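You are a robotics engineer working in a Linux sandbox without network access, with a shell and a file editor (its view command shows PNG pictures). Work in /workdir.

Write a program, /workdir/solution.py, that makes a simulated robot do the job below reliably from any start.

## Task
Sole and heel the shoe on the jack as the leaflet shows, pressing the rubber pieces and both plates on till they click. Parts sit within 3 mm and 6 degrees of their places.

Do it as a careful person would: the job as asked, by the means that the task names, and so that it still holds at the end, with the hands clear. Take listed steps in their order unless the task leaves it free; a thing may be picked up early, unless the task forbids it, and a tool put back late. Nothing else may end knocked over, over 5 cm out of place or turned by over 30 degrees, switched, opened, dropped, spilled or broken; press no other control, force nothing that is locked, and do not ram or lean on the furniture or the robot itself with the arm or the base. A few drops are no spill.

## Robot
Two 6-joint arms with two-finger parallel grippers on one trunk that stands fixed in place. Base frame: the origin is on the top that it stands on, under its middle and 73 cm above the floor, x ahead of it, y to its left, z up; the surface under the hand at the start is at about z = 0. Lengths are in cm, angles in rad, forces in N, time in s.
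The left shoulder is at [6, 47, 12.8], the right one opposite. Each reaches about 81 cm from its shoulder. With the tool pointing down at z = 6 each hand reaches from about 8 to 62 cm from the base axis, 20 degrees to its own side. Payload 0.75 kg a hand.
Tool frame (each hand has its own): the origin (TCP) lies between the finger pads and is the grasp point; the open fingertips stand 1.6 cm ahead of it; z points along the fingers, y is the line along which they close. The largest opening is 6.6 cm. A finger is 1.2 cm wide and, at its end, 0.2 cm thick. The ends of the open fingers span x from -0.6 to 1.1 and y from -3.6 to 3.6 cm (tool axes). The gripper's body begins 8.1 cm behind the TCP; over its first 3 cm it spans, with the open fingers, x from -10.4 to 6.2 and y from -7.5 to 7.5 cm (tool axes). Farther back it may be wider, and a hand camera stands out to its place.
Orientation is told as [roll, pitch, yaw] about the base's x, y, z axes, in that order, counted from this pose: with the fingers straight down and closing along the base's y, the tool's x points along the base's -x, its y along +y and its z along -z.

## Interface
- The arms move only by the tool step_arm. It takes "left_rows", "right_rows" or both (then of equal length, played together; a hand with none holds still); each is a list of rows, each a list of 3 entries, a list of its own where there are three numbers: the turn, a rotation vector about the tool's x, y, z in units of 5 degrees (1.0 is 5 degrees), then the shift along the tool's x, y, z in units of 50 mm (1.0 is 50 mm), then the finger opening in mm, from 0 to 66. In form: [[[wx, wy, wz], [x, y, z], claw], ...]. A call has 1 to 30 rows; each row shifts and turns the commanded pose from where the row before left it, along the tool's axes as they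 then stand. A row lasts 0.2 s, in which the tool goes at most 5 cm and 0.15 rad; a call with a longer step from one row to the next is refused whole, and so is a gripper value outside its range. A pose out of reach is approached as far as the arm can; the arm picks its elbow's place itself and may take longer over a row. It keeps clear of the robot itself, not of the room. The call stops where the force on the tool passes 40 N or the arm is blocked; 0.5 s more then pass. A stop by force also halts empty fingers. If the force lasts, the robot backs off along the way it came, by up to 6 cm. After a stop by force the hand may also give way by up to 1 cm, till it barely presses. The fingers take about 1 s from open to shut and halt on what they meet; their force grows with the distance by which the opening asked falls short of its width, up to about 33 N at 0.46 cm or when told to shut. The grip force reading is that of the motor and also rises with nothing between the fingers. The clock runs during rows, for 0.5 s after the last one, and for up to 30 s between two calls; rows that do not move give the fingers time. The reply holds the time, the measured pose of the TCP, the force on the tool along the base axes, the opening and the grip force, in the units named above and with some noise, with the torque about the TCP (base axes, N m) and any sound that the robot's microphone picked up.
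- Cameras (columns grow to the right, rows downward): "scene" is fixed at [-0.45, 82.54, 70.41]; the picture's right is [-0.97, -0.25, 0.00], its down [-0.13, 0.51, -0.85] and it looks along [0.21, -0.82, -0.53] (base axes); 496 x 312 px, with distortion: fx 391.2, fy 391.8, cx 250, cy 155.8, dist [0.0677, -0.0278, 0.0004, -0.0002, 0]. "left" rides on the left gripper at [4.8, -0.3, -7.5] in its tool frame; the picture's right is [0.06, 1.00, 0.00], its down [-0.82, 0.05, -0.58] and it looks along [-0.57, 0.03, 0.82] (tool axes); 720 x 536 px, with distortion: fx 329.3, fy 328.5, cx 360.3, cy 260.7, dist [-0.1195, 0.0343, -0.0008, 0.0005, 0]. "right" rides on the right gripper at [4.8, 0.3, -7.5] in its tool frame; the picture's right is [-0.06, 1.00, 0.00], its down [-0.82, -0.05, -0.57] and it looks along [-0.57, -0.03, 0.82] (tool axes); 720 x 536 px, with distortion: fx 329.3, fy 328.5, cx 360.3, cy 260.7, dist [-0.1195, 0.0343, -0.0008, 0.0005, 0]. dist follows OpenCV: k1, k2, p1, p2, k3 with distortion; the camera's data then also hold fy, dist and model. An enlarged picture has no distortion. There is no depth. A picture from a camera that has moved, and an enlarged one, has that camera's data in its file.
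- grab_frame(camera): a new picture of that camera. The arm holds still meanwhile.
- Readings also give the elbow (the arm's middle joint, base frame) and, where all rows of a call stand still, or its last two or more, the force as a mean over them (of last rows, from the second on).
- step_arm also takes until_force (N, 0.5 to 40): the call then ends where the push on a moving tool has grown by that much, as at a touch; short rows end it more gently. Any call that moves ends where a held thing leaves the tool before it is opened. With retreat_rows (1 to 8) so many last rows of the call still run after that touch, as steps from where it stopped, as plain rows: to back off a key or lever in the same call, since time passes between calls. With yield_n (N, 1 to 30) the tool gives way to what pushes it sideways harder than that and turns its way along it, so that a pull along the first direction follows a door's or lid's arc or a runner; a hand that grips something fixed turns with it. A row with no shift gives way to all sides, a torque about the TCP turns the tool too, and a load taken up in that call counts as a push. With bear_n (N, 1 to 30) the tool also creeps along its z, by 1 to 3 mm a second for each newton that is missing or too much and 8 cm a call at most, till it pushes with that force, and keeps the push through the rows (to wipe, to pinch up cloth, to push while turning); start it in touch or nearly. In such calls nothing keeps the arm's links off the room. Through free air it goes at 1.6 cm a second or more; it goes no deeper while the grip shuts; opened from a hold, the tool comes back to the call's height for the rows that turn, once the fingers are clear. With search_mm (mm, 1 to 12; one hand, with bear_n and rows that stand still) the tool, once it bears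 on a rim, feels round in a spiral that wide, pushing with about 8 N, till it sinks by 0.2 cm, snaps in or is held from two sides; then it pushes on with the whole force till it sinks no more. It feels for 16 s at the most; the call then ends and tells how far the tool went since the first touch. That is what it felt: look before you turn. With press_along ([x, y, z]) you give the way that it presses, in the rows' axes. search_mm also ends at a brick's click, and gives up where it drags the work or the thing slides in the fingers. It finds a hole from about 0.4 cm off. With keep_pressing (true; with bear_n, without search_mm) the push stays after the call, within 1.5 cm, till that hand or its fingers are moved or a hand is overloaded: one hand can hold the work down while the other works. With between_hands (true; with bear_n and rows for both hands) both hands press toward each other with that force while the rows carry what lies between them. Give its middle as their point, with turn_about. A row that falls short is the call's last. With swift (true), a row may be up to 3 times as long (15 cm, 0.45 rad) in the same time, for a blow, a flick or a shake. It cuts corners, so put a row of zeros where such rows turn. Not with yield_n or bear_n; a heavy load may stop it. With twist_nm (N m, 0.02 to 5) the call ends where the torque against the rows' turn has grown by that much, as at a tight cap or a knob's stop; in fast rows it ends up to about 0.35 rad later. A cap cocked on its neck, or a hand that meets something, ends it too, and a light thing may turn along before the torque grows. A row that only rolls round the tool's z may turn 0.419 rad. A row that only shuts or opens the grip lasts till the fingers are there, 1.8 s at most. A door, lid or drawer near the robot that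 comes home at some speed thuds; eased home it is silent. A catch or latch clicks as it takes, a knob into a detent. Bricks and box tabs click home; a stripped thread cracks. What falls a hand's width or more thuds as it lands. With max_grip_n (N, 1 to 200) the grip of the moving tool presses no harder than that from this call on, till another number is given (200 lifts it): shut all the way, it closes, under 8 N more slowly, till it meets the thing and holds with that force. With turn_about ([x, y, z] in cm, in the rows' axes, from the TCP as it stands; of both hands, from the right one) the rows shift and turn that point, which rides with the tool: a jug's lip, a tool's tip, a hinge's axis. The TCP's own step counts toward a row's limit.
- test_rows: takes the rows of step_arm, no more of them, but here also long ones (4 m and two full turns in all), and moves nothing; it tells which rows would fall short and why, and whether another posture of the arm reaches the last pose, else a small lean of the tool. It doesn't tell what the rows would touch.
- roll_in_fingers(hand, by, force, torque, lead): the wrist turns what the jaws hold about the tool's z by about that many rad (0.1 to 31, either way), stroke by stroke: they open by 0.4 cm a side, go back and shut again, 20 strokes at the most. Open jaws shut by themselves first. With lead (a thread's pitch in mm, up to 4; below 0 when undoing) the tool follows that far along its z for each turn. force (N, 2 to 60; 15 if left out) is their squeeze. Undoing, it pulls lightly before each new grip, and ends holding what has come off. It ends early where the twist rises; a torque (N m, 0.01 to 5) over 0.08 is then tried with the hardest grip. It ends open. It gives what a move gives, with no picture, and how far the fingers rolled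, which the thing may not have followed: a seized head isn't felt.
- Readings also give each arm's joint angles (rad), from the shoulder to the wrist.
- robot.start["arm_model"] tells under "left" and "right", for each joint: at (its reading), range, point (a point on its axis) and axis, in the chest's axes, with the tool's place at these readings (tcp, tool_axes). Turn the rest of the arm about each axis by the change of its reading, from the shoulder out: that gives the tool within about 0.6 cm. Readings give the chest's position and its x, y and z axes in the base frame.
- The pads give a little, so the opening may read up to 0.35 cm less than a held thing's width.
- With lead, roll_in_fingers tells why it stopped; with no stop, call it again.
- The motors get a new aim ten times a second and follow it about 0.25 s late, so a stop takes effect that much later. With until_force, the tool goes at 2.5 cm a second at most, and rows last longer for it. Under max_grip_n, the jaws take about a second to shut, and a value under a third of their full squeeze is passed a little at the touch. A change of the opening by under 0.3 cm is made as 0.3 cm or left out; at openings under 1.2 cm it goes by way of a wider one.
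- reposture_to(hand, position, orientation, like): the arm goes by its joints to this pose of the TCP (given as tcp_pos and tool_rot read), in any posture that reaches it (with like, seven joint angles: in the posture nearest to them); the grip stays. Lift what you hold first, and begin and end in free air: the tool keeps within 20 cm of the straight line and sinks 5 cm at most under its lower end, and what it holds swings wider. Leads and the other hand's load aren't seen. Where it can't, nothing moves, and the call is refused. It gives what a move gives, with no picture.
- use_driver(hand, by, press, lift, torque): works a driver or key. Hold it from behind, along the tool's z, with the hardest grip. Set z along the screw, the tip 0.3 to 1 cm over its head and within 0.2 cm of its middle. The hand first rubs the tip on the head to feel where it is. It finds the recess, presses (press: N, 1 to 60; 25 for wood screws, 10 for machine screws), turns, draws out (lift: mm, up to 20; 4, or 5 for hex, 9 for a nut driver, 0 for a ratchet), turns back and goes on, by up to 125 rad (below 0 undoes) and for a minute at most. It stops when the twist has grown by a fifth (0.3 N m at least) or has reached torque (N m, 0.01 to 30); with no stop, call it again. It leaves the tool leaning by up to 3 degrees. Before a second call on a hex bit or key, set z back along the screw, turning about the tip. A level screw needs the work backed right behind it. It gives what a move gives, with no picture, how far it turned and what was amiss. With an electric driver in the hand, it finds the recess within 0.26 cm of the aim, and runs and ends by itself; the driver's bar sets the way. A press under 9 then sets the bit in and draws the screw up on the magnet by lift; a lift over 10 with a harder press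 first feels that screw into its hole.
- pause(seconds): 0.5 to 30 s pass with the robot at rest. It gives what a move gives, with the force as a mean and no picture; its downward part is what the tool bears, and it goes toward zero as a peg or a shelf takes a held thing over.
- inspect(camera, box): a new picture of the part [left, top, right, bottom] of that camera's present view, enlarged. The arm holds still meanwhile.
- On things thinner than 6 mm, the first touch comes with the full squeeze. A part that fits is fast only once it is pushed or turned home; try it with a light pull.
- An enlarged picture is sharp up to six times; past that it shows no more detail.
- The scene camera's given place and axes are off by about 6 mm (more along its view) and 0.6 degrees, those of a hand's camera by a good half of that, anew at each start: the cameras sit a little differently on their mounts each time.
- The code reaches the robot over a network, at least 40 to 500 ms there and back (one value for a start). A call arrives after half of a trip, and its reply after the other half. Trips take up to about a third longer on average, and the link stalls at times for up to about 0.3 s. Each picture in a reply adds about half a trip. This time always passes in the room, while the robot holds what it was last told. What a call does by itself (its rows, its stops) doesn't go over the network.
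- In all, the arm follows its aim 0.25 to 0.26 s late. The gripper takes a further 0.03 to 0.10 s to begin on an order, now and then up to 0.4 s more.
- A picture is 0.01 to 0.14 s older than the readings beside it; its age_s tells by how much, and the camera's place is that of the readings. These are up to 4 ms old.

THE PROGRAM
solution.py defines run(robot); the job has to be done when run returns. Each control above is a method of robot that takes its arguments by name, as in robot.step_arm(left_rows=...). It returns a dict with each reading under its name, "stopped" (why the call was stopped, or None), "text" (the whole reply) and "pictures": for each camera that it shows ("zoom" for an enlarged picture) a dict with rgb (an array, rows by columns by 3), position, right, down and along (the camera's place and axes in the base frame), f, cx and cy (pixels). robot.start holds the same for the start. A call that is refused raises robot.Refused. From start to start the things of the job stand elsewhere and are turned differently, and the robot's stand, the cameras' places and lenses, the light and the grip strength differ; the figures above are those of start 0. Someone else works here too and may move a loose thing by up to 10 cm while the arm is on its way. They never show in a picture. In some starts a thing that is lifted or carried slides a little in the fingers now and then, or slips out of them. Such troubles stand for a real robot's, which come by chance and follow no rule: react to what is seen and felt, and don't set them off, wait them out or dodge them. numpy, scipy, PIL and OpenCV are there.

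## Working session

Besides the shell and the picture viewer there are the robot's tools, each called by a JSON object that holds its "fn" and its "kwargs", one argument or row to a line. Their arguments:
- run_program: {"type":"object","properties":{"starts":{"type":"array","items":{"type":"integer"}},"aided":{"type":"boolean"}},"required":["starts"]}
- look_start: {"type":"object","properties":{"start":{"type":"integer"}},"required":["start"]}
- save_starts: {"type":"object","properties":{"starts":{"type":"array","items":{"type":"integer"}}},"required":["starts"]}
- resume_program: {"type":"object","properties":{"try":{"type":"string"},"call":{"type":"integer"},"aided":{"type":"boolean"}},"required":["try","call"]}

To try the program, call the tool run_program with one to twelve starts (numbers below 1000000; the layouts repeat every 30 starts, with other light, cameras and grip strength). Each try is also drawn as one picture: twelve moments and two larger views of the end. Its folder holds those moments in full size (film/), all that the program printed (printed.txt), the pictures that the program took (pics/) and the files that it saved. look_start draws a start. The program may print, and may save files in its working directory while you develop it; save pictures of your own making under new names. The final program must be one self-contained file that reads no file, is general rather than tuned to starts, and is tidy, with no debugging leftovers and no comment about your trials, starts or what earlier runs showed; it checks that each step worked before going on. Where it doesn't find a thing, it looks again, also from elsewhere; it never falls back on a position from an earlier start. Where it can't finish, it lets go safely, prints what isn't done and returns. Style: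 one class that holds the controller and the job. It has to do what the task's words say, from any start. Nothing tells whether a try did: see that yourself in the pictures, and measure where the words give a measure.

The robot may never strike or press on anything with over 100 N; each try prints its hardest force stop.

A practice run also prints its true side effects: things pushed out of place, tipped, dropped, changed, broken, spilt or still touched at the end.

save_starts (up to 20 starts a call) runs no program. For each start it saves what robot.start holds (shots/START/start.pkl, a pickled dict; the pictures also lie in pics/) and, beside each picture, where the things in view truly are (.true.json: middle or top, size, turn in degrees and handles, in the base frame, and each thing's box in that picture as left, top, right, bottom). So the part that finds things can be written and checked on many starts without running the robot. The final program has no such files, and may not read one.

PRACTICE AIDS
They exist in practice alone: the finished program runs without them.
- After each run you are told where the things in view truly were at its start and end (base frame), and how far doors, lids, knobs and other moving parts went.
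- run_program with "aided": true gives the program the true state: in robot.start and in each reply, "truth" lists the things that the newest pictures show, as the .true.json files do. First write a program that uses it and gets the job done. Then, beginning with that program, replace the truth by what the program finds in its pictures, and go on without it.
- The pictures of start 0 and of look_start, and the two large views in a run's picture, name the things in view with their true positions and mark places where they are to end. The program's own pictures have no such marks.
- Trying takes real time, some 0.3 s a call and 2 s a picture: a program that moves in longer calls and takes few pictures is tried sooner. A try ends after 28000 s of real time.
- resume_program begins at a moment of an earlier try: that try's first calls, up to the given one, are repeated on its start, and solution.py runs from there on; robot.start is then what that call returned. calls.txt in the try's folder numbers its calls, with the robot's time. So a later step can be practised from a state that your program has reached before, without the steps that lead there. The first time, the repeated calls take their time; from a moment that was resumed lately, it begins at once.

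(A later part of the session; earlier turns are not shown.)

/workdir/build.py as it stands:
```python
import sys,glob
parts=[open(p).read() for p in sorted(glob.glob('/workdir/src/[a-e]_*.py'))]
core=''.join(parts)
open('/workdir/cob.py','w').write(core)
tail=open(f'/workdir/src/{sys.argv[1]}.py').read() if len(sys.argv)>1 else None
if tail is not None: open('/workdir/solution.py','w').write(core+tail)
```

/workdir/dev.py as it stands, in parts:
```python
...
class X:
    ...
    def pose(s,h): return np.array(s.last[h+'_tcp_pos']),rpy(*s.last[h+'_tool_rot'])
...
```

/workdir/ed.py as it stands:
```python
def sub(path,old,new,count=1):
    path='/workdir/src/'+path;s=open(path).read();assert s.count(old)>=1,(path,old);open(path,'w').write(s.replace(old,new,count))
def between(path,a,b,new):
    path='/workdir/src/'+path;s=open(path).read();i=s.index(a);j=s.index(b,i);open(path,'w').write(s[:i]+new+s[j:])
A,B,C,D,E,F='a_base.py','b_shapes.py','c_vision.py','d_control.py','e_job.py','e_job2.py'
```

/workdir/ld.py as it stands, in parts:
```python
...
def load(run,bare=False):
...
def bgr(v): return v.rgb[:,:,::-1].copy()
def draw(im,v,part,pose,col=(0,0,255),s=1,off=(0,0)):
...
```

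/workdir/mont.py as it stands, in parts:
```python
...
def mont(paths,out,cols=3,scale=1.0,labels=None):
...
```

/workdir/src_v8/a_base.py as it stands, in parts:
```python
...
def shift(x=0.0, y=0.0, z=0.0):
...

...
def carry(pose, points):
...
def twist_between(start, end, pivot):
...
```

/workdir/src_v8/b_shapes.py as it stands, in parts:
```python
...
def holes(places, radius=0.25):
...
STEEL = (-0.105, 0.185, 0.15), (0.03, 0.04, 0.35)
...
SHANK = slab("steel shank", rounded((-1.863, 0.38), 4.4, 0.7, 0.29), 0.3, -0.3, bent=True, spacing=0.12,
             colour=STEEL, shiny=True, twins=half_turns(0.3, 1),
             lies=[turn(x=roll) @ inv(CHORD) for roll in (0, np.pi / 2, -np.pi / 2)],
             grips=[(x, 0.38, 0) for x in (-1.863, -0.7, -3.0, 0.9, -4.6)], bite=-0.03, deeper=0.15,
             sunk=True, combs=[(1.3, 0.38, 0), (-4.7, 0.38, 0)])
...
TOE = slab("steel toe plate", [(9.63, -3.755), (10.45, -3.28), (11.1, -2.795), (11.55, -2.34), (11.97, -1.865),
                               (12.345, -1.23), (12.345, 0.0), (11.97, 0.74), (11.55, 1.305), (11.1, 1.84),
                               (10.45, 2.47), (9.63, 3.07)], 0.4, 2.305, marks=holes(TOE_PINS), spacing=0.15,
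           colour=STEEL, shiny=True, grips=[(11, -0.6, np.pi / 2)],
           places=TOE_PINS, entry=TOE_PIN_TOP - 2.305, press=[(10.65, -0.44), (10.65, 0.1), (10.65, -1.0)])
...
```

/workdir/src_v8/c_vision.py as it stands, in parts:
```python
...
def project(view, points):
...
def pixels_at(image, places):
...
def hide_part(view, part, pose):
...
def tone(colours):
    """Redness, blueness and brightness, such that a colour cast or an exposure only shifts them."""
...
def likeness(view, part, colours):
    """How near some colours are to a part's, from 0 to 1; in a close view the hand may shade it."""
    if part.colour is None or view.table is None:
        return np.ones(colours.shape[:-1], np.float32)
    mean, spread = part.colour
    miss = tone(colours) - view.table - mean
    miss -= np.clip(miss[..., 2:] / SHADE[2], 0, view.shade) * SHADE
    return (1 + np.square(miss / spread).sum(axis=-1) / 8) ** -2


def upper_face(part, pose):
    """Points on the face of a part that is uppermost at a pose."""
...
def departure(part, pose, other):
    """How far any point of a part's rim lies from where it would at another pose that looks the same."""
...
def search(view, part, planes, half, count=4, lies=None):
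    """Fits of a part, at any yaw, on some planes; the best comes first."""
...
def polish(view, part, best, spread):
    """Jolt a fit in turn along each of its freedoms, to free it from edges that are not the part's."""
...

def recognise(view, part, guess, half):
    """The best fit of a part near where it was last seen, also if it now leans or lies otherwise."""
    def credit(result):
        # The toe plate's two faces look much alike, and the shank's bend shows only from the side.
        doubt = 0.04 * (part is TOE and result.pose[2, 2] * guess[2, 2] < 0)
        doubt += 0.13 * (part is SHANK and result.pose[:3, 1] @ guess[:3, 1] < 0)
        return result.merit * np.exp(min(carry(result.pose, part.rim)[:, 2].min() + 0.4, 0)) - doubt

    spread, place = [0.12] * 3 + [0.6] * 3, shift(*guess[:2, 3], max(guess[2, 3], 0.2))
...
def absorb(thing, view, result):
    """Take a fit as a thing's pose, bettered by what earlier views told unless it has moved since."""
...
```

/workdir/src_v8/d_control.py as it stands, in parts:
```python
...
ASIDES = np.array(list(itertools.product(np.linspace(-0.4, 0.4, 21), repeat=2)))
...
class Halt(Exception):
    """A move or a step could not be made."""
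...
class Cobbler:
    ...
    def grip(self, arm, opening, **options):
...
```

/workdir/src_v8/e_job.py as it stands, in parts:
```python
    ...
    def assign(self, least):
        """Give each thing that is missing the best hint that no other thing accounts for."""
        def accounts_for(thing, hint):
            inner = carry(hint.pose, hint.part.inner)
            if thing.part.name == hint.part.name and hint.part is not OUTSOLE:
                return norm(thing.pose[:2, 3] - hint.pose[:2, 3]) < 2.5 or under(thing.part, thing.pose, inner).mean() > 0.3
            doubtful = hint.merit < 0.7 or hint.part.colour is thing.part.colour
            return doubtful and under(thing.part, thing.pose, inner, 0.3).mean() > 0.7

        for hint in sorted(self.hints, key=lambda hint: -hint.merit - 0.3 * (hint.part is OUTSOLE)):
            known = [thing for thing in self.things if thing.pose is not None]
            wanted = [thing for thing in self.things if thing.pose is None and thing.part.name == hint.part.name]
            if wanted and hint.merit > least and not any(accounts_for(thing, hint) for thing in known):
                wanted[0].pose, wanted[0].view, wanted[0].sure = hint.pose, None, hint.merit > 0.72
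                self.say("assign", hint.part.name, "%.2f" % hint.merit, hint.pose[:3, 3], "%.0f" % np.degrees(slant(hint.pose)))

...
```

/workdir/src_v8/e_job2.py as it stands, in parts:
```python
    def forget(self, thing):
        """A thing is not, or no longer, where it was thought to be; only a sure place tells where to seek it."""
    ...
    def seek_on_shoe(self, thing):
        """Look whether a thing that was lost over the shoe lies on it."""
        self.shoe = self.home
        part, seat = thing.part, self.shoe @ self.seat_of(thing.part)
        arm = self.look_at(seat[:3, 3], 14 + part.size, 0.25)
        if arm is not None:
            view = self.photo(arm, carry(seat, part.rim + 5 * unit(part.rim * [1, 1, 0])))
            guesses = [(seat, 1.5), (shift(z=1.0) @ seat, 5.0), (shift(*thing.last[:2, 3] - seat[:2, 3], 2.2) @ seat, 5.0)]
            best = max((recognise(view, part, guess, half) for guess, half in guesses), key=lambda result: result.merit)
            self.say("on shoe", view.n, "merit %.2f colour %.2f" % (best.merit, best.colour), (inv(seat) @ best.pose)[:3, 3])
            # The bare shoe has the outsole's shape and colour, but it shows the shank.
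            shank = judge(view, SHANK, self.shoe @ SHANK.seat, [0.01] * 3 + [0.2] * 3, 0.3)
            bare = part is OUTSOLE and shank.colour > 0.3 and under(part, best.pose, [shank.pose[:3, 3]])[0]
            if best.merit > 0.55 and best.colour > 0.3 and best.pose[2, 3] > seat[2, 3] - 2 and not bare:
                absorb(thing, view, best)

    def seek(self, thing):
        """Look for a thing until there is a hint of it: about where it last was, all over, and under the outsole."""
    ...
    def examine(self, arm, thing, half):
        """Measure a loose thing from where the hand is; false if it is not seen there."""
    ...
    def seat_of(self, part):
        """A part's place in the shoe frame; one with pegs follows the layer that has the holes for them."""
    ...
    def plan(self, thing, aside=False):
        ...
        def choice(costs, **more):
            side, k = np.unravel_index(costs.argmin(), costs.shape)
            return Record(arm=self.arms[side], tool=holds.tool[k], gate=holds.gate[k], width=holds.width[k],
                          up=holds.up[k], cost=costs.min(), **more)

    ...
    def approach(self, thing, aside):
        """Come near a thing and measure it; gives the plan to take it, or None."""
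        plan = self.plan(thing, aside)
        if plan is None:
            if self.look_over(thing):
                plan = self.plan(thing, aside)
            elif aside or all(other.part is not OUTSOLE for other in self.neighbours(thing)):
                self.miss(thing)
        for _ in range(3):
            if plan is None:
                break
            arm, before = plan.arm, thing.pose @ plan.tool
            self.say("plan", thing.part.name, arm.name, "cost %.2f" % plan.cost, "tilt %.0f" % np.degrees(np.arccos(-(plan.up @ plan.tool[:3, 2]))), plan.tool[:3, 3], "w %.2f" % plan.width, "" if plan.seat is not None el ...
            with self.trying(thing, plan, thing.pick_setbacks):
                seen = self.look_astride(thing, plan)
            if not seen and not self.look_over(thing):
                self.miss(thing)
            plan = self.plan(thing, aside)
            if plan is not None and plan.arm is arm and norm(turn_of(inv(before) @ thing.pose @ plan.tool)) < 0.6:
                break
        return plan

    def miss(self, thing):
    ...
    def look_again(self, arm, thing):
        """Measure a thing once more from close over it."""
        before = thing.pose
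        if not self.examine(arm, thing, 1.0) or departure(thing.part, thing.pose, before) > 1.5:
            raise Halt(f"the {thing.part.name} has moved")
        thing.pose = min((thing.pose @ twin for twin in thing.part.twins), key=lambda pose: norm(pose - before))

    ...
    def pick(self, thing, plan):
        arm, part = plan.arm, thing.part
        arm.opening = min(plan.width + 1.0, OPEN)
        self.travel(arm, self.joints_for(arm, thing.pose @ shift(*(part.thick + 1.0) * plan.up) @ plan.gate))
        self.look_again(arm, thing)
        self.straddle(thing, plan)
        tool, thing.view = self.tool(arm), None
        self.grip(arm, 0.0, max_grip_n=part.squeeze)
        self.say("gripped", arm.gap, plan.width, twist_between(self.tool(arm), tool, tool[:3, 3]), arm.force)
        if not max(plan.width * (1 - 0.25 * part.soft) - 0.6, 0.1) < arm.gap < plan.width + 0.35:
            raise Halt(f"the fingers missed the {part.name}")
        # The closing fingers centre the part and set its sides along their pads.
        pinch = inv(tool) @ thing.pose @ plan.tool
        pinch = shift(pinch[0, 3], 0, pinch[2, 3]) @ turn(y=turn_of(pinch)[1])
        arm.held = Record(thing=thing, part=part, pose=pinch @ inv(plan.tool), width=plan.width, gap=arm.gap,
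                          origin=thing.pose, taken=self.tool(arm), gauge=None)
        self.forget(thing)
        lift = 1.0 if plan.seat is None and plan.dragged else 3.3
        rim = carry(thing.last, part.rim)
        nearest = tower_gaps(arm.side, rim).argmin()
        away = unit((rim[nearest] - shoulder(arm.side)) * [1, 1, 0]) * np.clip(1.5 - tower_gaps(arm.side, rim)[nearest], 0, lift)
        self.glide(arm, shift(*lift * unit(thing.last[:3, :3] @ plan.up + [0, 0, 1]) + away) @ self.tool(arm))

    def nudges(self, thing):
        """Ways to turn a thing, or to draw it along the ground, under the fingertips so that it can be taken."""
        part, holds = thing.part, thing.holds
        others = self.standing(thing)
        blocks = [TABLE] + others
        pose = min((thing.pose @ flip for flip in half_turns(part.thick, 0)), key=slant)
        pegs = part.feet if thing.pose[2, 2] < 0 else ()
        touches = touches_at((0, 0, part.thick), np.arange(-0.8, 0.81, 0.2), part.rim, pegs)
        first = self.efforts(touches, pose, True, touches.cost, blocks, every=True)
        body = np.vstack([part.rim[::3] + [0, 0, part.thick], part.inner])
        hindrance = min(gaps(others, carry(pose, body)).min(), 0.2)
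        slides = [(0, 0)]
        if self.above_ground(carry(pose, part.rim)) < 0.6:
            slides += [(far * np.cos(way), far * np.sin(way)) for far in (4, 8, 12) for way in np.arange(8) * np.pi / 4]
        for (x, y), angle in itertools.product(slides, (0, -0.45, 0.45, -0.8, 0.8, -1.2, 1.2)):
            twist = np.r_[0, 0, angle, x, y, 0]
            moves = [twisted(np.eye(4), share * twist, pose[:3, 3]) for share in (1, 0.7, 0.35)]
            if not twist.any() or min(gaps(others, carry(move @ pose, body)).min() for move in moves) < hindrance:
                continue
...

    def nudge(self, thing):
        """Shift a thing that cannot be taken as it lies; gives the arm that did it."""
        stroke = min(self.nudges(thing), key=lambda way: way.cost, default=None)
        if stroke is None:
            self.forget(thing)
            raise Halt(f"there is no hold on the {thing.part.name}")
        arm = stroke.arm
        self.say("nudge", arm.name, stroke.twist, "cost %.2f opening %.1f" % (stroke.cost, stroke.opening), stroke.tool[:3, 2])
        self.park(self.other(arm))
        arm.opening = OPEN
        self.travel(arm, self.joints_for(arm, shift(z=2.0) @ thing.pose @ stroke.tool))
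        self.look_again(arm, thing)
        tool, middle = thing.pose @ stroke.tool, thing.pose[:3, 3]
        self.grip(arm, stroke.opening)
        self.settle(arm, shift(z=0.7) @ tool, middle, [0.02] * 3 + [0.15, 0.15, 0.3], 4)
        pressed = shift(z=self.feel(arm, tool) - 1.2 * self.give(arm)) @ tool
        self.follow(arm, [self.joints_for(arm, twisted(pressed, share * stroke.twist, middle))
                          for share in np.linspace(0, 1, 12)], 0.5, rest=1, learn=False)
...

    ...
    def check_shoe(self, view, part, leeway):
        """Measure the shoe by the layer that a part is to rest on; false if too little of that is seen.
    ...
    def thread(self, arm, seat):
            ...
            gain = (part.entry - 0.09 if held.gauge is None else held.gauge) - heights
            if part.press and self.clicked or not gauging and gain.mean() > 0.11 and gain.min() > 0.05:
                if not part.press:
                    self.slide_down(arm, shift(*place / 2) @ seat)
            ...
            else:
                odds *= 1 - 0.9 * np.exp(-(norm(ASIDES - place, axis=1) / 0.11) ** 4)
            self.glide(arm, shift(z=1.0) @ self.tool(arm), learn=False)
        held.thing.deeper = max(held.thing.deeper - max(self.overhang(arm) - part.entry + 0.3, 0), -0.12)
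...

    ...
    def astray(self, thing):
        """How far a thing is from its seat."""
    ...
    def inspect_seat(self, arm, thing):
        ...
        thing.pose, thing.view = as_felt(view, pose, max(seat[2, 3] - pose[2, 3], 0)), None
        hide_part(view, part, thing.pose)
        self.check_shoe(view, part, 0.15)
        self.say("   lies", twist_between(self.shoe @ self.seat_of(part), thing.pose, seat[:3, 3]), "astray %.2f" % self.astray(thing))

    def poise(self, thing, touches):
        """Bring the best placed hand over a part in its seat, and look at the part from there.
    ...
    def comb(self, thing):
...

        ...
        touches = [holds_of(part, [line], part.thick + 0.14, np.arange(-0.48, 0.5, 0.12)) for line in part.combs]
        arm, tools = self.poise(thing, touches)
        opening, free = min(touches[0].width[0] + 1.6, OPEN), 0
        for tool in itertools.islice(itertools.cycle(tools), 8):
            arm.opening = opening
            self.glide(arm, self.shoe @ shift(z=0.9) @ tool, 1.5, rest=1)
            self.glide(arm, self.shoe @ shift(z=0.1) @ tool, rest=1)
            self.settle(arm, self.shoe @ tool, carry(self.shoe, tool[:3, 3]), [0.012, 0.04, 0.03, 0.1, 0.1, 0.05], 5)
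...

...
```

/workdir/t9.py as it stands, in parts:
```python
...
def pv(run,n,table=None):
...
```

View /workdir/v/a.png

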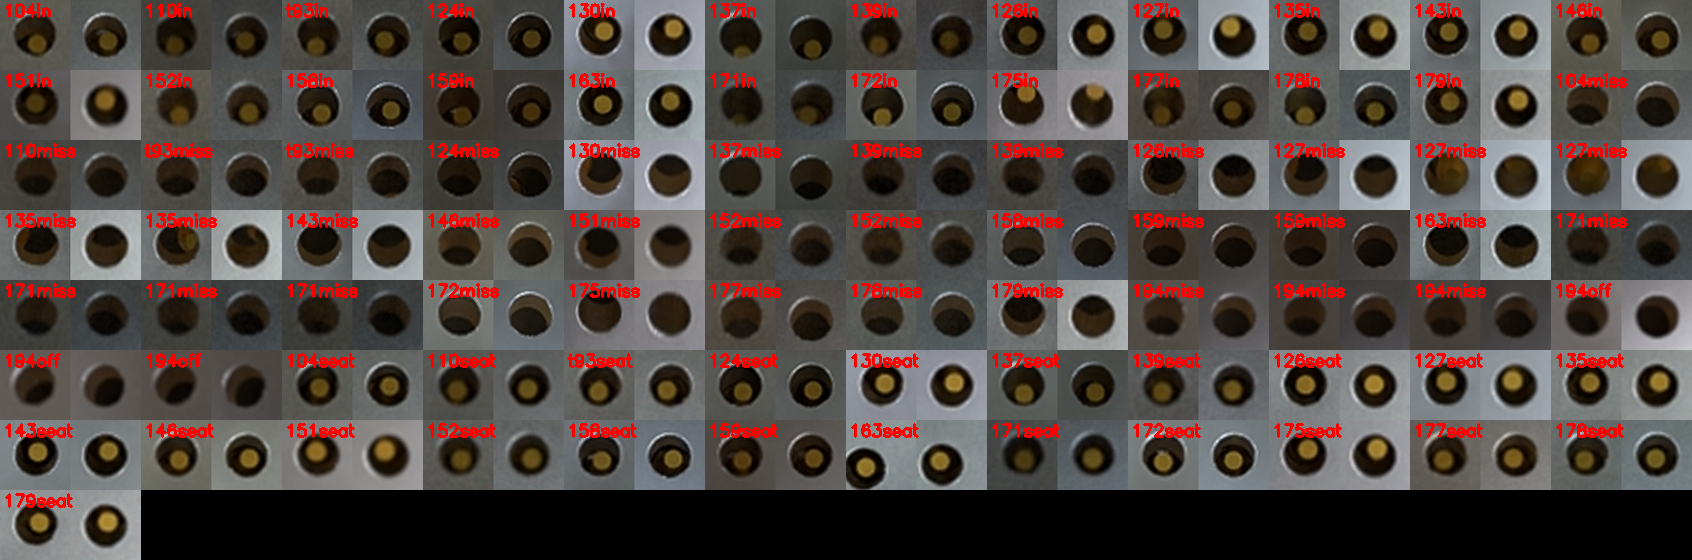

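```bash
cd /workdir && grep -n "def touches_at" -A32 src/*.py | cut -d- -f3- ; grep -n "def lose" -A14 src/d_control.py; grep -n "sure" src/*.py; grep -n "shade" src/*.py; sed -n 215,255p src/b_shapes.py; grep -n "def twist_between" -A8 src/a_base.py; grep -n "def feel" -A16 src/d_control.py; grep -n "self.things = " -B3 -A6 src/d_control.py; tail -30 runs/049_start202/printed.txt
```

```text
src/b_shapes.py:191:def touches_at(point, tilts, rim=None, pegs=()):
    """Every way to set the fingertips at a point of a part's frame, told like its holds.

    They are shut, or if the part's rim is given, spread as far as they both stay well on its face and off its pegs.
    """
    ways = list(itertools.product(np.arange(8) * np.pi / 4, tilts))
    frames = [shift(*point) @ turn(z=yaw) for yaw, _ in ways]
    tools = np.array([frame @ shift(-0.4 * np.tanh(tilt / 0.3), 0, 0.5 * abs(np.sin(tilt))) @ turn(y=tilt) @ DOWN
                      for frame, (_, tilt) in zip(frames, ways)])
    spreads = np.zeros(len(ways))
    if rim is not None:
        outlines = [np.abs(carry(inv(frame), rim)) for frame in frames]
        spreads = np.minimum([1.2 * outline[outline[:, 0] < 0.6, 1].min() for outline in outlines], 4.5)
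        for k, frame in enumerate(frames):
            spreads[k] = min([spreads[k]] + [max(2 * abs(y) - 1.4, 0) for x, y, _ in carry(inv(frame), np.reshape(pegs, (-1, 3)))
                                             if abs(x) < 1.1])
    return Record(tool=tools, gate=tools, width=spreads - 1.0, up=np.tile([0, 0, 1], (len(ways), 1)),
                  cost=1 + tools[:, 2, 2] + 0.3 * (spreads.max() - spreads))


def fingertips(tool, opening):
    """The corners of both fingers' ends."""
    return carry(tool, both_fingers([(-0.5, 0.1, 0), (0.5, 0.1, 0)], opening))


TAN = (0.13, -0.2, 0.03), (0.03, 0.06, 0.17)
BROWN = (0.16, 0.018, -0.45), (0.035, 0.035, 0.18)
BLACK = (-0.115, 0.213, -0.88), (0.03, 0.035, 0.22)
STEEL = (-0.105, 0.185, 0.15), (0.03, 0.04, 0.35)
WHITE = (-0.09, 0.15, 0.3), (0.03, 0.04, 0.2)
SHADE = np.array([0.04, -0.07, -0.55])
HEEL = dict(grips=[(-8.45, 0, 0), (-7.8, 0, 0.01)], gates=[-6.1, -10.4], places=HEEL_PINS)

235:    def lose(self, arm):
236-        """The held thing is out of the fingers, somewhere under where it was."""
237-        held, arm.held = arm.held, None
238-        held.thing.last = self.tool(arm) @ held.pose
239-        return held.thing
240-
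241-    def follow(self, arm, path, pace=4.0, sway=0.0, rest=0, learn=True):
242-        """Go through joint angles, with each joint commanded as far ahead as its friction needs.
243-
244-        A slight sway about the tool's axis carries small moves through the dead band of the arm's own
245-        control. What a joint still trails by is learnt for the next move, unless the hand may be in touch;
246-        where that is more than friction explains, the command has drifted from the one that is reckoned with.
247-        """
248-        q, aim, poses = arm.q, arm.aim, []
249-        for goal in path:
src/c_vision.py:162:    """Redness, blueness and brightness, such that a colour cast or an exposure only shifts them."""
src/c_vision.py:409:    thing.pose, thing.doubt, thing.view, thing.sure = pose, doubt, view, True
src/d_control.py:38:        """All that is known of an arm; mount is the camera's pose on its tool, as given and as measured."""
src/d_control.py:50:        return Record(part=part, holds=holds, pose=None, last=None, sure=False, looked=[], view=None, support=0.0,
src/e_job.py:77:                wanted[0].pose, wanted[0].view, wanted[0].sure = hint.pose, None, hint.merit > 0.72
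src/e_job2.py:2:        """A thing is not, or no longer, where it was thought to be; only a sure place tells where to seek it."""
src/e_job2.py:5:        if thing.sure:
src/e_job2.py:58:        """Measure a loose thing from where the hand is; false if it is not seen there."""
src/e_job2.py:202:        """Measure a thing from above, with whichever hand gets there; false if it is not seen."""
src/e_job2.py:207:        """Measure a thing from both sides of a hold, with the hand that is to take it; false if it is not seen."""
src/e_job2.py:222:        """Come near a thing and measure it; gives the plan to take it, or None."""
src/e_job2.py:255:        """Measure a thing once more from close over it."""
src/e_job2.py:414:        """Measure how the held part sits in the fingers, where it may have slid or drooped."""
src/e_job2.py:436:        """Measure the shoe by the layer that a part is to rest on; false if too little of that is seen.
src/e_job2.py:462:        """A picture of the held part and its seat, by which the hold is measured."""
src/e_job2.py:471:        """Measure the held part and the shoe from where the one does not hide the other, then move over the seat."""
src/e_job2.py:501:        """Bring the held part over a seat, and measure both again until the part has stopped sliding."""
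src/e_job2.py:615:        """Measure how a part lies at its seat, against the shoe in the same picture."""
src/c_vision.py:168:    """How near some colours are to a part's, from 0 to 1; in a close view the hand may shade it."""
src/c_vision.py:173:    miss -= np.clip(miss[..., 2:] / SHADE[2], 0, view.shade) * SHADE
src/d_control.py:381:                      shade=0.2 if around is None else 1.0,

TAN = (0.13, -0.2, 0.03), (0.03, 0.06, 0.17)
BROWN = (0.16, 0.018, -0.45), (0.035, 0.035, 0.18)
BLACK = (-0.115, 0.213, -0.88), (0.03, 0.035, 0.22)
STEEL = (-0.105, 0.185, 0.15), (0.03, 0.04, 0.35)
WHITE = (-0.09, 0.15, 0.3), (0.03, 0.04, 0.2)
SHADE = np.array([0.04, -0.07, -0.55])
HEEL = dict(grips=[(-8.45, 0, 0), (-7.8, 0, 0.01)], gates=[-6.1, -10.4], places=HEEL_PINS)

SHOE = slab("shoe", sole_outline(), 0.0, bent=True, spacing=0.3,
            marks=[rounded((5.88, -0.062), 2.965, 2.467, 1.193), rounded((-1.863, 0.38), 4.49, 0.77, 0.0)])
SHOE.pins = [carry(inv(SHOE.seat), [(x, y, rise(x)), (x, y, top)])
             for places, top in ((HEEL_PINS, HEEL_PIN_TOP), (TOE_PINS, TOE_PIN_TOP)) for x, y in places]
CHORD = turn(y=-0.24)
SHANK = slab("steel shank", rounded((-1.863, 0.38), 4.4, 0.7, 0.29), 0.3, -0.3, bent=True, spacing=0.12,
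             colour=STEEL, shiny=True, twins=half_turns(0.3, 1),
             lies=[turn(x=roll) @ inv(CHORD) for roll in (0, np.pi / 2, -np.pi / 2)],
             grips=[(x, 0.38, 0) for x in (-1.863, -0.7, -3.0, 0.9, -4.6)], bite=-0.03, deeper=0.15,
             sunk=True, combs=[(1.3, 0.38, 0), (-4.7, 0.38, 0)])
CORK = slab("cork filler", rounded((5.88, -0.062), 2.895, 2.395, 1.19), 0.4, 1.405,
            colour=((0.21, -0.225, -0.27), (0.04, 0.05, 0.2)), twins=half_turns(0.4, 0, 1, 2),
            grips=[(5.88, -0.062, k * np.pi / 2) for k in (0, 1)] + [(5.88 + x, -0.062, 0) for x in (-1.1, 1.1)],
            deeper=0.3, sunk=True, combs=[(7.3, -0.062, 0), (4.45, -0.062, 0)])
OUTSOLE = slab("leather outsole", sole_outline(), 0.5, 0.0, bent=True, spacing=0.3,
               marks=holes(HEEL_PINS + TOE_PINS + PAD_HOLES), colour=TAN, lies=[turn(y=0.1)],
               details=stitches(INNER_SIDE, 0.48) + stitches(OUTER_SIDE, -0.48),
               grips=[(-3.6, 0, 0.06), (-2.7, 0, 0.03), (-5.2, 0, 0.08), (-7.2, 0, 0.03)], bite=0.05,
               deeper=0.45, places=HEEL_PINS, entry=HEEL_PIN_TOP)
LIFTS = [slab(f"{kind} heel lift", sole_outline(-5.38), 0.5, level, marks=holes(HEEL_PINS, 0.28), colour=colour,
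              deeper=0.35, entry=HEEL_PIN_TOP - level, **HEEL)
         for level, (kind, colour) in zip((0.5, 1.0, 1.5, 2.0), [("brown", BROWN), ("tan", TAN)] * 2)]
RUBBER = slab("rubber heel piece", sole_outline(-5.38), 0.6, 2.5, marks=holes(HEEL_PINS + BRASS_HOLES), colour=BLACK,
              soft=True, bite=0.15, deeper=0.3, entry=HEEL_PIN_TOP - 2.5, press=[(-8.68, 0), *HEEL_PINS], **HEEL)
BRASS = slab("brass heel plate", [(-12.28, 0.87), (-12.28, -0.87), (-11.95, -1.43), (-11.45, -1.95), (-10.9, -2.32),
                                  (-10.25, -2.6), (-9.65, -2.735), (-9.65, 2.735), (-10.25, 2.6), (-10.9, 2.32),
                                  (-11.45, 1.95), (-11.95, 1.43)], 0.4, 3.1, spacing=0.15,
             colour=((0.12, -0.75, 0.0), (0.1, 0.25, 0.35)), shiny=True, grips=[(-11, 0, np.pi / 2)],
             places=BRASS_HOLES, entry=0.4, pegs=0.4, topples=turn(y=0.35), press=[(-10.9, 0), *BRASS_HOLES])
PAD = slab("rubber grip pad", rounded((5.635, -0.04), 3.295, 2.69, 1.8, 4, 1.37), 0.4, 2.305, colour=BLACK, soft=True,
           details=ribs(5.635, 2.705), grips=[(x, 0, 0) for x in (5.5, 4.4, 6.6)], deeper=0.15, squeeze=16, places=PAD_HOLES,
           entry=0.45, pegs=0.45, press=[(5.635, -0.04), *PAD_HOLES])
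49:def twist_between(start, end, pivot):
50-    motion = end @ inv(start)
51-    return np.r_[turn_of(motion), carry(motion, pivot) - pivot]
52-
53-
54-def slant(pose):
55-    """Angle between a frame's z and the vertical."""
56-    return np.arccos(np.clip(pose[2, 2], -1, 1))
57-
348:    def feel(self, arm, tool):
349-        """Lower the hand till it lightly touches what is at about this pose; gives how much higher that is."""
350-        depth = 0.2 + 0.6 * self.give(arm)
351-        return self.lower(arm, shift(z=-depth) @ tool) - depth
352-
353-    def relax(self, arm):
354-        """Command the hand to where it is, so that it no longer pushes."""
355-        self.follow(arm, [arm.q], learn=False)
356-
357-    def grip(self, arm, opening, **options):
358-        arm.opening = float(np.clip(opening, 0, OPEN))
359-        if abs(arm.opening - arm.gap) > 0.1 or options:
360-            self.send(arm, [(np.eye(4), arm.opening)], **options)
361-
362-    # ------------------------------------------------------------------------ looking
363-
364-    def photo(self, arm, around=None, bare=False):
29-        self.layers = [Record(part=SHOE, pose=SHOE.seat)]
30-        self.furniture = {"shoe": [block(np.eye(4), (15, -22, 0), (35, 25, 17))],
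31-                          "leaflet": [block(np.eye(4), (46, -60, 0), (75, 12, 27))], "boards": [], "posts": []}
32:        self.things = [self.new_thing(part) for part in LEAFLET_ORDER]
33-        self.sightings, self.hints, self.screens = [], [], []
34-        self.clicked, self.searches, self.stumped = False, 0, 0
35-        self.note(robot.start)
36-
37-    def new_arm(self, name, side):
38-        """All that is known of an arm; mount is the camera's pose on its tool, as given and as measured."""
Setback: the steel shank is not in its seat.
Setback: the steel shank has moved.
Setback: the steel shank has moved.
Setback: the steel shank has moved.
Setback: the steel shank has moved.
Setback: the steel shank has moved.
Setback: the steel shank has moved.
Setback: the steel shank has moved.
Setback: the steel shank is not where it was.
Setback: the steel shank has moved.
Setback: the steel shank is not where it was.
Setback: the steel shank is not where it was.
Setback: the steel shank has moved.
Setback: the steel shank has moved.
Setback: the steel shank has moved.
Setback: the steel shank has moved.
Setback: the steel shank has moved.
Setback: the steel shank is not where it was.
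Setback: the steel shank has moved.
Setback: the steel shank has moved.
Setback: the steel shank has moved.
Setback: the steel shank is not where it was.
Setback: the steel shank has moved.
Setback: the steel shank has moved.
Stopped because the steel shank has moved. Not fitted: steel shank, cork filler, leather outsole, brown heel lift, tan heel lift, brown heel lift, tan heel lift, rubber heel piece, brass heel plate, rubber grip pad, steel toe plate.
```

```bash
cd /workdir && rm -rf src_v8b && cp -r src src_v8b && cat > e2.py <<'EOF'
from ed import *
sub(C,'''    """How near some colours are to a part's, from 0 to 1; in a close view the hand may shade it."""''',
 '''    """How near some colours are to a part's, from 0 to 1; in a close view the hand may shade it, and steel may glare."""''')
sub(C,'''    return (1 + np.square(miss / spread).sum(axis=-1) / 8) ** -2
''','''    if part.colour is STEEL and view.shade > 0.5:
        miss[(colours.max(axis=-1) > 250) & (colours.min(axis=-1) > 215)] *= 0.3
    return (1 + np.square(miss / spread).sum(axis=-1) / 8) ** -2
''')
sub(C,'''def recognise(view''','''def pins_show(view, pose):
    """Whether the brass tips of the pins are seen in the toe plate's holes."""
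    disc = np.array([(x, y, 0) for x, y in itertools.product(np.linspace(-0.24, 0.24, 25), repeat=2) if np.hypot(x, y) <= 0.24])
    ring = np.array([(0.5 * np.cos(angle), 0.5 * np.sin(angle), 0) for angle in np.arange(0, 6.2, 0.2)])
    shares = []
    for hole in carry(inv(TOE.seat), TOE.places) + [0, 0, TOE.thick]:
        inside, steel = (pixels_at(view.image, project(view, carry(pose, hole + points)))[:, 0] for points in (disc, ring))
        yellow = np.quantile(inside[:, :2].min(axis=1) - inside[:, 2], 0.93)
        shares.append(yellow / np.clip(np.median(steel[:, 1]), 30, 150))
    return np.mean(shares) > 0.28


def recognise(view''')
sub(C,'''    thing.pose, thing.doubt, thing.view, thing.sure = pose, doubt, view, True
''','''    thing.sure = result.merit > 0.7 or thing.sure and thing.pose is not None and norm(middle - thing.pose[:3, 3]) < 2
    thing.pose, thing.doubt, thing.view = pose, doubt, view
''')
sub(E,'''        """Give each thing that is missing the best hint that no other thing accounts for."""''',
 '''        """Give each thing that is missing, or only weakly hinted at, the best hint that no other thing accounts for."""''')
sub(E,'''        for hint in sorted(self.hints, key''','''        for hint in self.hints:
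            hint.least = least
            for thing in self.things:
                if thing.pose is hint.pose and not thing.sure:
                    thing.pose, hint.least = None, 0.0
        for hint in sorted(self.hints, key''')
sub(E,'hint.merit > least and','hint.merit > hint.least and')
sub(F,'''                absorb(thing, view, best)
''','''                absorb(thing, view, best)
                thing.sure = True
''')
between(F,'''        """Measure a thing once more from close over it."""''','''        thing.pose = min((thing.pose @ twin''','''        """Measure a thing once more from close over it; one that keeps eluding the camera is sought anew."""
        before = thing.pose
        seen = self.examine(arm, thing, 1.0)
        if not seen or departure(thing.part, thing.pose, before) > 1.5:
            thing.eluded += 1
            if thing.eluded > 1 and not (seen and thing.sure):
                self.forget(thing)
            raise Halt(f"the {thing.part.name} has moved")
        thing.eluded = 0
''')
sub(F,'''            raise Halt(f"the fingers missed the {part.name}")
''','''            thing.fumbled += 1
            raise Halt(f"the fingers missed the {part.name}")
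''')
sub(F,'''                          origin=thing.pose, taken=self.tool(arm), gauge=None)
''','''                          origin=thing.pose, taken=self.tool(arm), gauge=None)
        thing.sure, thing.fumbled = True, 0
''')
sub(F,'''    def nudges(self, thing):
        """Ways to turn a thing, or to draw it along the ground, under the fingertips so that it can be taken."""''','''    def wedged(self, thing):
        """Whether a thing lies beside its seat so that the fingers keep missing it."""
        return thing.fumbled > 1 and bool(thing.part.press) and self.astray(thing) < 4

    def nudges(self, thing):
        """Ways to turn or draw a thing under the fingertips so that it can be taken; a wedged one goes toward its seat."""''')
sub(F,'''        body = np.vstack([part.rim[::3] + [0, 0, part.thick], part.inner])
''','''
        def stroke(costs, twist):
            side, k = np.unravel_index(costs.argmin(), costs.shape)
            return Record(cost=costs.min() + 0.3 * abs(twist[2]) + 0.05 * norm(twist[3:]), twist=twist, arm=self.arms[side],
                          tool=inv(thing.pose) @ pose @ touches.tool[k], opening=touches.width[k] + 1.0)

        if self.wedged(thing):
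            most = np.array([0, 0, 0.5, 4, 4, 0])
            yield stroke(first, np.clip(twist_between(pose, self.shoe @ self.seat_of(part), pose[:3, 3]), -most, most))
            return
        body = np.vstack([part.rim[::3] + [0, 0, part.thick], part.inner])
''')
between(F,'''            side, k = np.unravel_index(costs.argmin(), costs.shape)
            if np.isfinite(costs.min()):
                yield Record(cost''','''    def nudge(self''','''            yield stroke(costs, twist)

''')
sub(F,'''        if stroke is None:
''','''        thing.fumbled = 0
        if stroke is None or np.isinf(stroke.cost):
''')
sub(F,'''        if plan is None:
            self.stumped += 1
''','''        if plan is None or self.wedged(thing):
            self.stumped += 1
''')
sub(F,'''            if part.press and self.clicked or not gauging and gain.mean() > 0.11 and gain.min() > 0.05:
''','''            sunk = not gauging and gain.mean() > 0.11 and gain.min() > 0.05
            if part.press and self.clicked or sunk and (part is not TOE or pins_show(view, view.tool @ held.pose)):
''')
sub(F,'''                odds *= 1 - 0.9 * np.exp(-(norm(ASIDES - place, axis=1) / 0.11) ** 4)
''','''                odds *= 1 - (0.6 if sunk else 0.9) * np.exp(-(norm(ASIDES - place, axis=1) / 0.11) ** 4)
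                held.gauge = None if sunk else held.gauge
''')
sub(F,'''        hide_part(view, part, thing.pose)
        self.check_shoe(view, part, 0.15)
''','''        thing.off_pins = part is TOE and not pins_show(view, pose)
        hide_part(view, part, thing.pose)
        self.check_shoe(view, part, 0.15)
''')
sub(F,'''        arm, tools = self.poise(thing, touches)
        self.grip(arm, 0.0)
''','''        arm, tools = self.poise(thing, touches)
        if thing.off_pins and self.stumped < 4:
            self.stumped += 1
            return False
        self.grip(arm, 0.0)
''')
EOF
PYTHONPATH=. python e2.py && sed -n 45,54p src/d_control.py; cat ld.py; ls t*.py; grep -l "robot.start\|FakeRobot\|class R" t*.py
```

```text
    @staticmethod
    def new_thing(part):
        """All that is known of a part on the table; the setbacks add to each arm's costs of each hold."""
        holds = holds_of(part, part.grips, part.bite)
        return Record(part=part, holds=holds, pose=None, last=None, sure=False, looked=[], view=None, support=0.0,
                      pick_setbacks=np.zeros((2, len(holds.cost))), seat_setbacks=np.zeros((2, len(holds.cost))),
                      deeper=part.deeper, done=False)

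    # ------------------------------------------------------------------------ where the arms are
import pickle,cv2,numpy as np,glob
from cob import *
np.set_printoptions(precision=3,suppress=True,linewidth=200)
def load(run,bare=False):
    V,st=pickle.load(open(f'/workdir/runs/{run}/views.pkl','rb'));out=[]
    for d in V:
        d=dict(d);d.setdefault('tag','');d.setdefault('shade',1.);v=Record(**d);v.arm=Record(name=d['armname'],gap=d['gap'],mount=d['mount'],table=d['table'],held=None)
        v.image=cv2.GaussianBlur(v.rgb.astype(np.float32),(0,0),.7);v.hidden=np.zeros(v.rgb.shape[:2],np.uint8)
        if not bare: Cobbler.hide_fingers(v)
        out.append(v)
    return out,st
def bgr(v): return v.rgb[:,:,::-1].copy()
def draw(im,v,part,pose,col=(0,0,255),s=1,off=(0,0)):
    p,_,_=edges(part,carry(inv(pose),v.pose[:3,3]),v.f)
    for u in (project(v,carry(pose,p))-off+.5)*s-.5: cv2.circle(im,tuple(int(x) for x in np.round(np.clip(u,-1e4,1e4)*8)),6,col,-1,cv2.LINE_AA,3)
    return im
def crop(v,part,pose,size=400,margin=1.25,dots=True,more=()):
    u=project(v,carry(pose,part.rim));c=(u.min(0)+u.max(0))/2;h=np.ptp(u,axis=0).max()/2*margin+6;s=size/2/h
    im=cv2.warpAffine(bgr(v),np.array([[s,0,-(c[0]-h)*s+s/2-.5],[0,s,-(c[1]-h)*s+s/2-.5]]),(size,size),flags=cv2.INTER_CUBIC)
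    if dots:
        draw(im,v,part,pose,(0,0,255),s,c-h)
        for p2,q in more: draw(im,v,p2,q,(0,255,0),s,c-h)
    return im
def rectify(v,plane,half,scale):
    size=(int(2*half[0]*scale),int(2*half[1]*scale))
    sheet=plane@shift(-half[0],half[1],0)@np.diag([1/scale,-1/scale,1,1])
    warp=np.array([[v.f,0,v.centre[0]],[0,v.f,v.centre[1]],[0,0,1]])@(inv(v.pose)@sheet)[:3,[0,1,3]]
    return cv2.warpPerspective(bgr(v),warp,size,flags=cv2.INTER_CUBIC|cv2.WARP_INVERSE_MAP)
def grid(im,half,scale,step=1,col=(0,200,0)):
    o=im.copy()
    for x in np.arange(-50,50,step):
        u=int(round((x+half[0])*scale));cv2.line(o,(u,0),(u,9999),col,1);cv2.putText(im,'%g'%x,(u+1,10),0,.35,(0,0,255));cv2.putText(o,'%g'%x,(u+1,10),0,.35,(0,0,255))
        u=int(round((half[1]-x)*scale));cv2.line(o,(0,u),(9999,u),col,1);cv2.putText(im,'%g'%x,(0,u-1),0,.35,(0,0,255));cv2.putText(o,'%g'%x,(0,u-1),0,.35,(0,0,255))
    return cv2.addWeighted(im,.6,o,.4,0)
def table(v):
    X=np.array([(x,y,0) for x in range(8,50,2) for y in range(-56,58,2)],float)
    return np.median(tone(pixels_at(v.image,project(v,X[in_sight(v,X)]))[:,0]),0)
def load15(run):
    V,st=load(run);tr={(t['name'],tuple(t['centre'])):t for v in V for t in v.truth or []}
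    d=st['shoe'][:3,3]-[*[t for t in tr.values() if t['name']=='lasted shoe'][0]['centre'][:2],13.35]
    for v in V: v.table=np.median([table(w) for w in V if w.tag=='survey' and w.arm.name==v.arm.name],0)
    return V,d
P={p.name:p for p in LEAFLET_ORDER[::-1]}
t.py
t1.py
t10.py
t11.py
t12.py
t13.py
t2.py
t3.py
t4.py
t5.py
t6.py
t7.py
t8.py
t9.py
tf.py
tf2.py
tf3.py
tp2.py
tplan.py
ts.py
tplan.py
```

```bash
cd /workdir && cat > e2.py <<'EOF'
from ed import *
sub(D,"deeper=part.deeper, done=False)","deeper=part.deeper, eluded=0, fumbled=0, off_pins=False, done=False)")
EOF
PYTHONPATH=. python e2.py && python build.py x_first && python final.py && cat tplan.py | head -40; cat > t14.py <<'EOF'
from ld import *
import pickle
out=pickle.load(open('tips.pkl','rb'))
from collections import Counter
c=Counter()
for r,n,k,v in out:
    if k=='seat': continue
    h=v.held; h=h['pose'] if isinstance(h,dict) else h[1] if isinstance(h,(tuple,list)) else getattr(h,'pose',h)
    s=pins_show(v,v.tool@h); c[k,bool(s)]+=1
    if (k=='in')!=bool(s): print(r,n,k,s)
print(c)
c=Counter()
for r,k,v,pose in pickle.load(open('tips2.pkl','rb')): c[k,bool(pins_show(v,pose))]+=1
print(c)
EOF
python t14.py; ls runs/049_start202/pics | sed -n 1,140p | tr '\n' ' '; grep -n "" runs/049_start202/calls.txt | sed -n 60,130p | cut -c1-100
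```

```text
used once: ['__init__']
attr never read: set() set()
2332 lines; longest 129 ; over 130: 0
"""offline planner check with true layouts"""
from ld import *
import json,time,sys
class R:
    def __init__(s,k): s.start=pickle.load(open(f'shots/{k}/start.pkl','rb'))
def truth(k):
    T={}
    for f in glob.glob(f'shots/{k}/pics/*.true.json'):
        d=json.load(open(f))
        for t in (d if isinstance(d,list) else d.get('things',d)): T[(t['name'],tuple(t['centre']))]=t
    return list(T.values())
def world(k):
    c=Cobbler(R(k));c.say=lambda *a:None;T=truth(k);c.furniture['boards']=[]
    for t in T:
        pose=shift(*t['centre'])@turn(z=np.radians(t['yaw']))
        if t["name"]=="lasted shoe": c.home=c.shoe=shift(*t['centre'][:2],13.35)@turn(z=np.radians(t['yaw']));c.furniture['shoe']=c.shoe_blocks()
        elif t['name']=='leaflet': c.furniture['leaflet']=[block(shift(z=-t['centre'][2])@pose@LEAFLET_FACE,(-21.5,-14.5,-10),(21.5,14.5,.5))]
        elif 'board' in t['name']:
            b=shift(z=-t['centre'][2])@pose;c.furniture['boards'].append(block(b,(-14,-9,0),(14,9,.8)))
            if 'sole' in t['name']: c.furniture['posts']+=[block(b,(a,b_,0),(c_,d,top)) for a,b_,c_,d,top in SOLE_POSTS]
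        else:
            th=[x for x in c.things if x.part.name==t['name'] and x.pose is None]
            if th:
                p=th[0].part;th[0].pose=pose@(p.lies[0] if p in (None,) or p is SHANK or p is OUTSOLE else np.eye(4))@shift(z=.385 if p is OUTSOLE else -(p.thick-p.pegs)/2)
                if p is SHANK: th[0].pose=shift(z=max(0,.2-th[0].pose[2,3]))@th[0].pose
    for t in c.things: t.sure=True
    return c
if __name__=='__main__':
  for k in map(int,sys.argv[1:]) if len(sys.argv)>1 else range(30):
    c=world(k);L=[];t0=time.time()
    for th in c.things:
        p=th.part
        if th.pose is None: L.append('?');continue
        txt=''
        for leg in range(3):
            pl=c.plan(th)
            if pl is None:
                w=min(c.nudges(th),key=lambda w:w.cost,default=None)
                if w is not None: th.pose=twisted(th.pose,w.twist,th.pose[:3,3]);txt+='NU%s,o%.1f,c%.1f/'%(w.twist[2:5],w.opening,w.cost);pl=c.plan(th)
            txt+='NONE' if pl is None else '%s%.0f(%.1f)'%(pl.arm.name[0],np.degrees(np.arccos(min(1,-(pl.up@pl.tool[:3,2])))),pl.cost)
127 113 miss True
127 115 miss True
Counter({('miss', False): 31, ('in', True): 23, ('miss', True): 2})
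Counter({('miss', False): 34, ('in', True): 23, ('seat', True): 23, ('off', False): 3, ('miss', True): 2})
000_left.json 000_left.png 000_right.json 000_right.png 000_scene.json 000_scene.png 005_zoom.json 005_zoom.png 007_zoom.json 007_zoom.png 010_zoom.json 010_zoom.png 012_zoom.json 012_zoom.png 015_zoom.json 015_zoom.png 020_zoom.json 020_zoom.png 023_zoom.json 023_zoom.png 025_zoom.json 025_zoom.png 029_zoom.json 029_zoom.png 033_zoom.json 033_zoom.png 037_zoom.json 037_zoom.png 040_zoom.json 040_zoom.png 042_zoom.json 042_zoom.png 045_zoom.json 045_zoom.png 048_zoom.json 048_zoom.png 051_zoom.json 051_zoom.png 055_zoom.json 055_zoom.png 058_zoom.json 058_zoom.png 061_zoom.json 061_zoom.png 070_zoom.json 070_zoom.png 074_zoom.json 074_zoom.png 081_zoom.json 081_zoom.png 099_zoom.json 099_zoom.png 105_zoom.json 105_zoom.png 108_zoom.json 108_zoom.png 110_zoom.json 110_zoom.png 114_zoom.json 114_zoom.png 118_zoom.json 118_zoom.png 120_zoom.json 120_zoom.png 125_zoom.json 125_zoom.png 128_zoom.json 128_zoom.png 131_zoom.json 131_zoom.png 135_zoom.json 135_zoom.png 137_zoom.json 137_zoom.png 141_zoom.json 141_zoom.png 144_zoom.json 144_zoom.png 147_zoom.json 147_zoom.png 150_zoom.json 150_zoom.png 154_zoom.json 154_zoom.png 156_zoom.json 156_zoom.png 159_zoom.json 159_zoom.png 162_zoom.json 162_zoom.png 164_zoom.json 164_zoom.png 167_zoom.json 167_zoom.png 169_zoom.json 169_zoom.png 172_zoom.json 172_zoom.png 174_zoom.json 174_zoom.png 176_zoom.json 176_zoom.png 183_zoom.json 183_zoom.png 185_zoom.json 185_zoom.png 188_zoom.json 188_zoom.png 190_zoom.json 190_zoom.png 192_zoom.json 192_zoom.png 195_zoom.json 195_zoom.png 197_zoom.json 197_zoom.png 204_zoom.json 204_zoom.png 206_zoom.json 206_zoom.png 209_zoom.json 209_zoom.png 215_zoom.json 215_zoom.png 217_zoom.json 217_zoom.png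 220_zoom.json 220_zoom.png 226_zoom.json 226_zoom.png 228_zoom.json 228_zoom.png 231_zoom.json 231_zoom.png 238_zoom.json 238_zoom.png 240_zoom.json 240_zoom.png 242_zoom.json 242_zoom.png 60:60 157.3 s step_arm
61:61 158.8 s step_arm
62:62 159.9 s step_arm
63:63 161.4 s step_arm
64:64 161.5 s inspect
65:65 163.2 s step_arm
66:66 164.3 s step_arm
67:67 165.6 s step_arm
68:68 168.1 s step_arm
69:69 169.2 s step_arm
70:70 170.2 s step_arm
71:71 172.3 s step_arm
72:72 173.8 s step_arm
73:73 175.0 s step_arm
74:74 176.3 s step_arm
75:75 177.5 s step_arm
76:76 180.0 s step_arm
77:77 181.1 s step_arm
78:78 182.4 s step_arm
79:79 184.0 s step_arm
80:80 184.2 s inspect
81:81 185.5 s step_arm
82:82 186.3 s step_arm
83:83 190.7 s step_arm
84:84 194.5 s step_arm
85:85 194.7 s inspect
86:86 214.0 s step_arm
87:87 214.1 s inspect
88:88 220.8 s step_arm
89:89 221.0 s inspect
90:90 229.1 s step_arm
91:91 233.5 s step_arm
92:92 233.7 s inspect
93:93 243.8 s step_arm
94:94 247.0 s step_arm
95:95 247.1 s inspect
96:96 253.7 s step_arm
97:97 253.8 s inspect
98:98 261.2 s step_arm
99:99 268.0 s step_arm
100:100 270.3 s step_arm
101:101 270.4 s inspect
102:102 277.7 s step_arm
103:103 278.0 s inspect
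104:104 285.9 s step_arm
105:105 289.1 s step_arm
106:106 289.2 s inspect
107:107 295.9 s step_arm
108:108 299.3 s step_arm
109:109 299.4 s inspect
110:110 306.7 s step_arm
111:111 306.9 s inspect
112:112 315.0 s step_arm
113:113 317.1 s step_arm
114:114 317.3 s inspect
115:115 324.8 s step_arm
116:116 327.6 s step_arm
117:117 327.7 s inspect
118:118 338.1 s step_arm
119:119 338.2 s inspect
120:120 346.3 s step_arm
121:121 348.2 s step_arm
122:122 348.4 s inspect
123:123 355.0 s step_arm
124:124 358.7 s step_arm
125:125 358.9 s inspect
126:126 365.6 s step_arm
127:127 365.8 s inspect
128:128 371.4 s reposture_to
129:129 377.6 s step_arm
130:130 377.8 s inspect
```

```bash
cd /workdir && cat > t15.py <<'EOF'
from ld import *
from t9 import pv
from mont import mont
import time
run='049_start202'
ns=[f.split('/')[-1][:3] for f in sorted(glob.glob(f'runs/{run}/pics/*_zoom.json'))]
tb=tone(np.median(np.vstack([pv(run,n).image[::8,::8].reshape(-1,3) for n in ('033','037','040','042','045','048')]),0))
print(tb)
ims=[];names=[]
for n in ('099','105','108','110','114'):
    v=pv(run,n,tb);v.shade=1.0
    best=None
    for tab in (None,):
        v.table=None
        rs=[x for z in (13.5,14.2) for x in search(v,SHANK,[shift(*v.pose[:2,3]+v.pose[:2,2]*(v.pose[2,3]-z)/-v.pose[2,2],z)],(7,7),3,SHANK.lies[:1])]
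        best=polish(v,SHANK,max(rs,key=lambda a:a.merit),[.1]*3+[.5]*3)
    v.table=tb
    c=pixels_at(v.image,project(v,upper_face(SHANK,best.pose)))[:,0]
    new=np.median(likeness(v,SHANK,c));v.shade=0.5;old=np.median(likeness(v,SHANK,c))
    print(n,best.pose[:3,3],'sup %.2f'%best.support,np.median(c,0),'old %.2f new %.2f'%(old,new))
    ims.append(cv2.resize(draw(bgr(v),v,SHANK,best.pose),(480,360)));names.append(n)
mont(ims,'v/a.png',3,1,names)
EOF
python t15.py
```

```text
[ 0.041 -0.138  5.217]
099 [ 33.998 -18.692  13.846] sup 0.63 [217.656 206.428 180.356] old 0.04 new 0.04
105 [27.069 -4.429 13.959] sup 0.96 [246.591 247.362 249.009] old 0.35 new 0.35
108 [ 52.042 -11.602  13.08 ] sup 0.64 [196.457 178.549 147.097] old 0.03 new 0.04
110 [26.882 -5.748 14.184] sup 0.86 [138.889 148.083 153.419] old 0.83 new 0.77
114 [23.332  0.227 13.011] sup 0.61 [95.005 63.287 46.239] old 0.00 new 0.00
```

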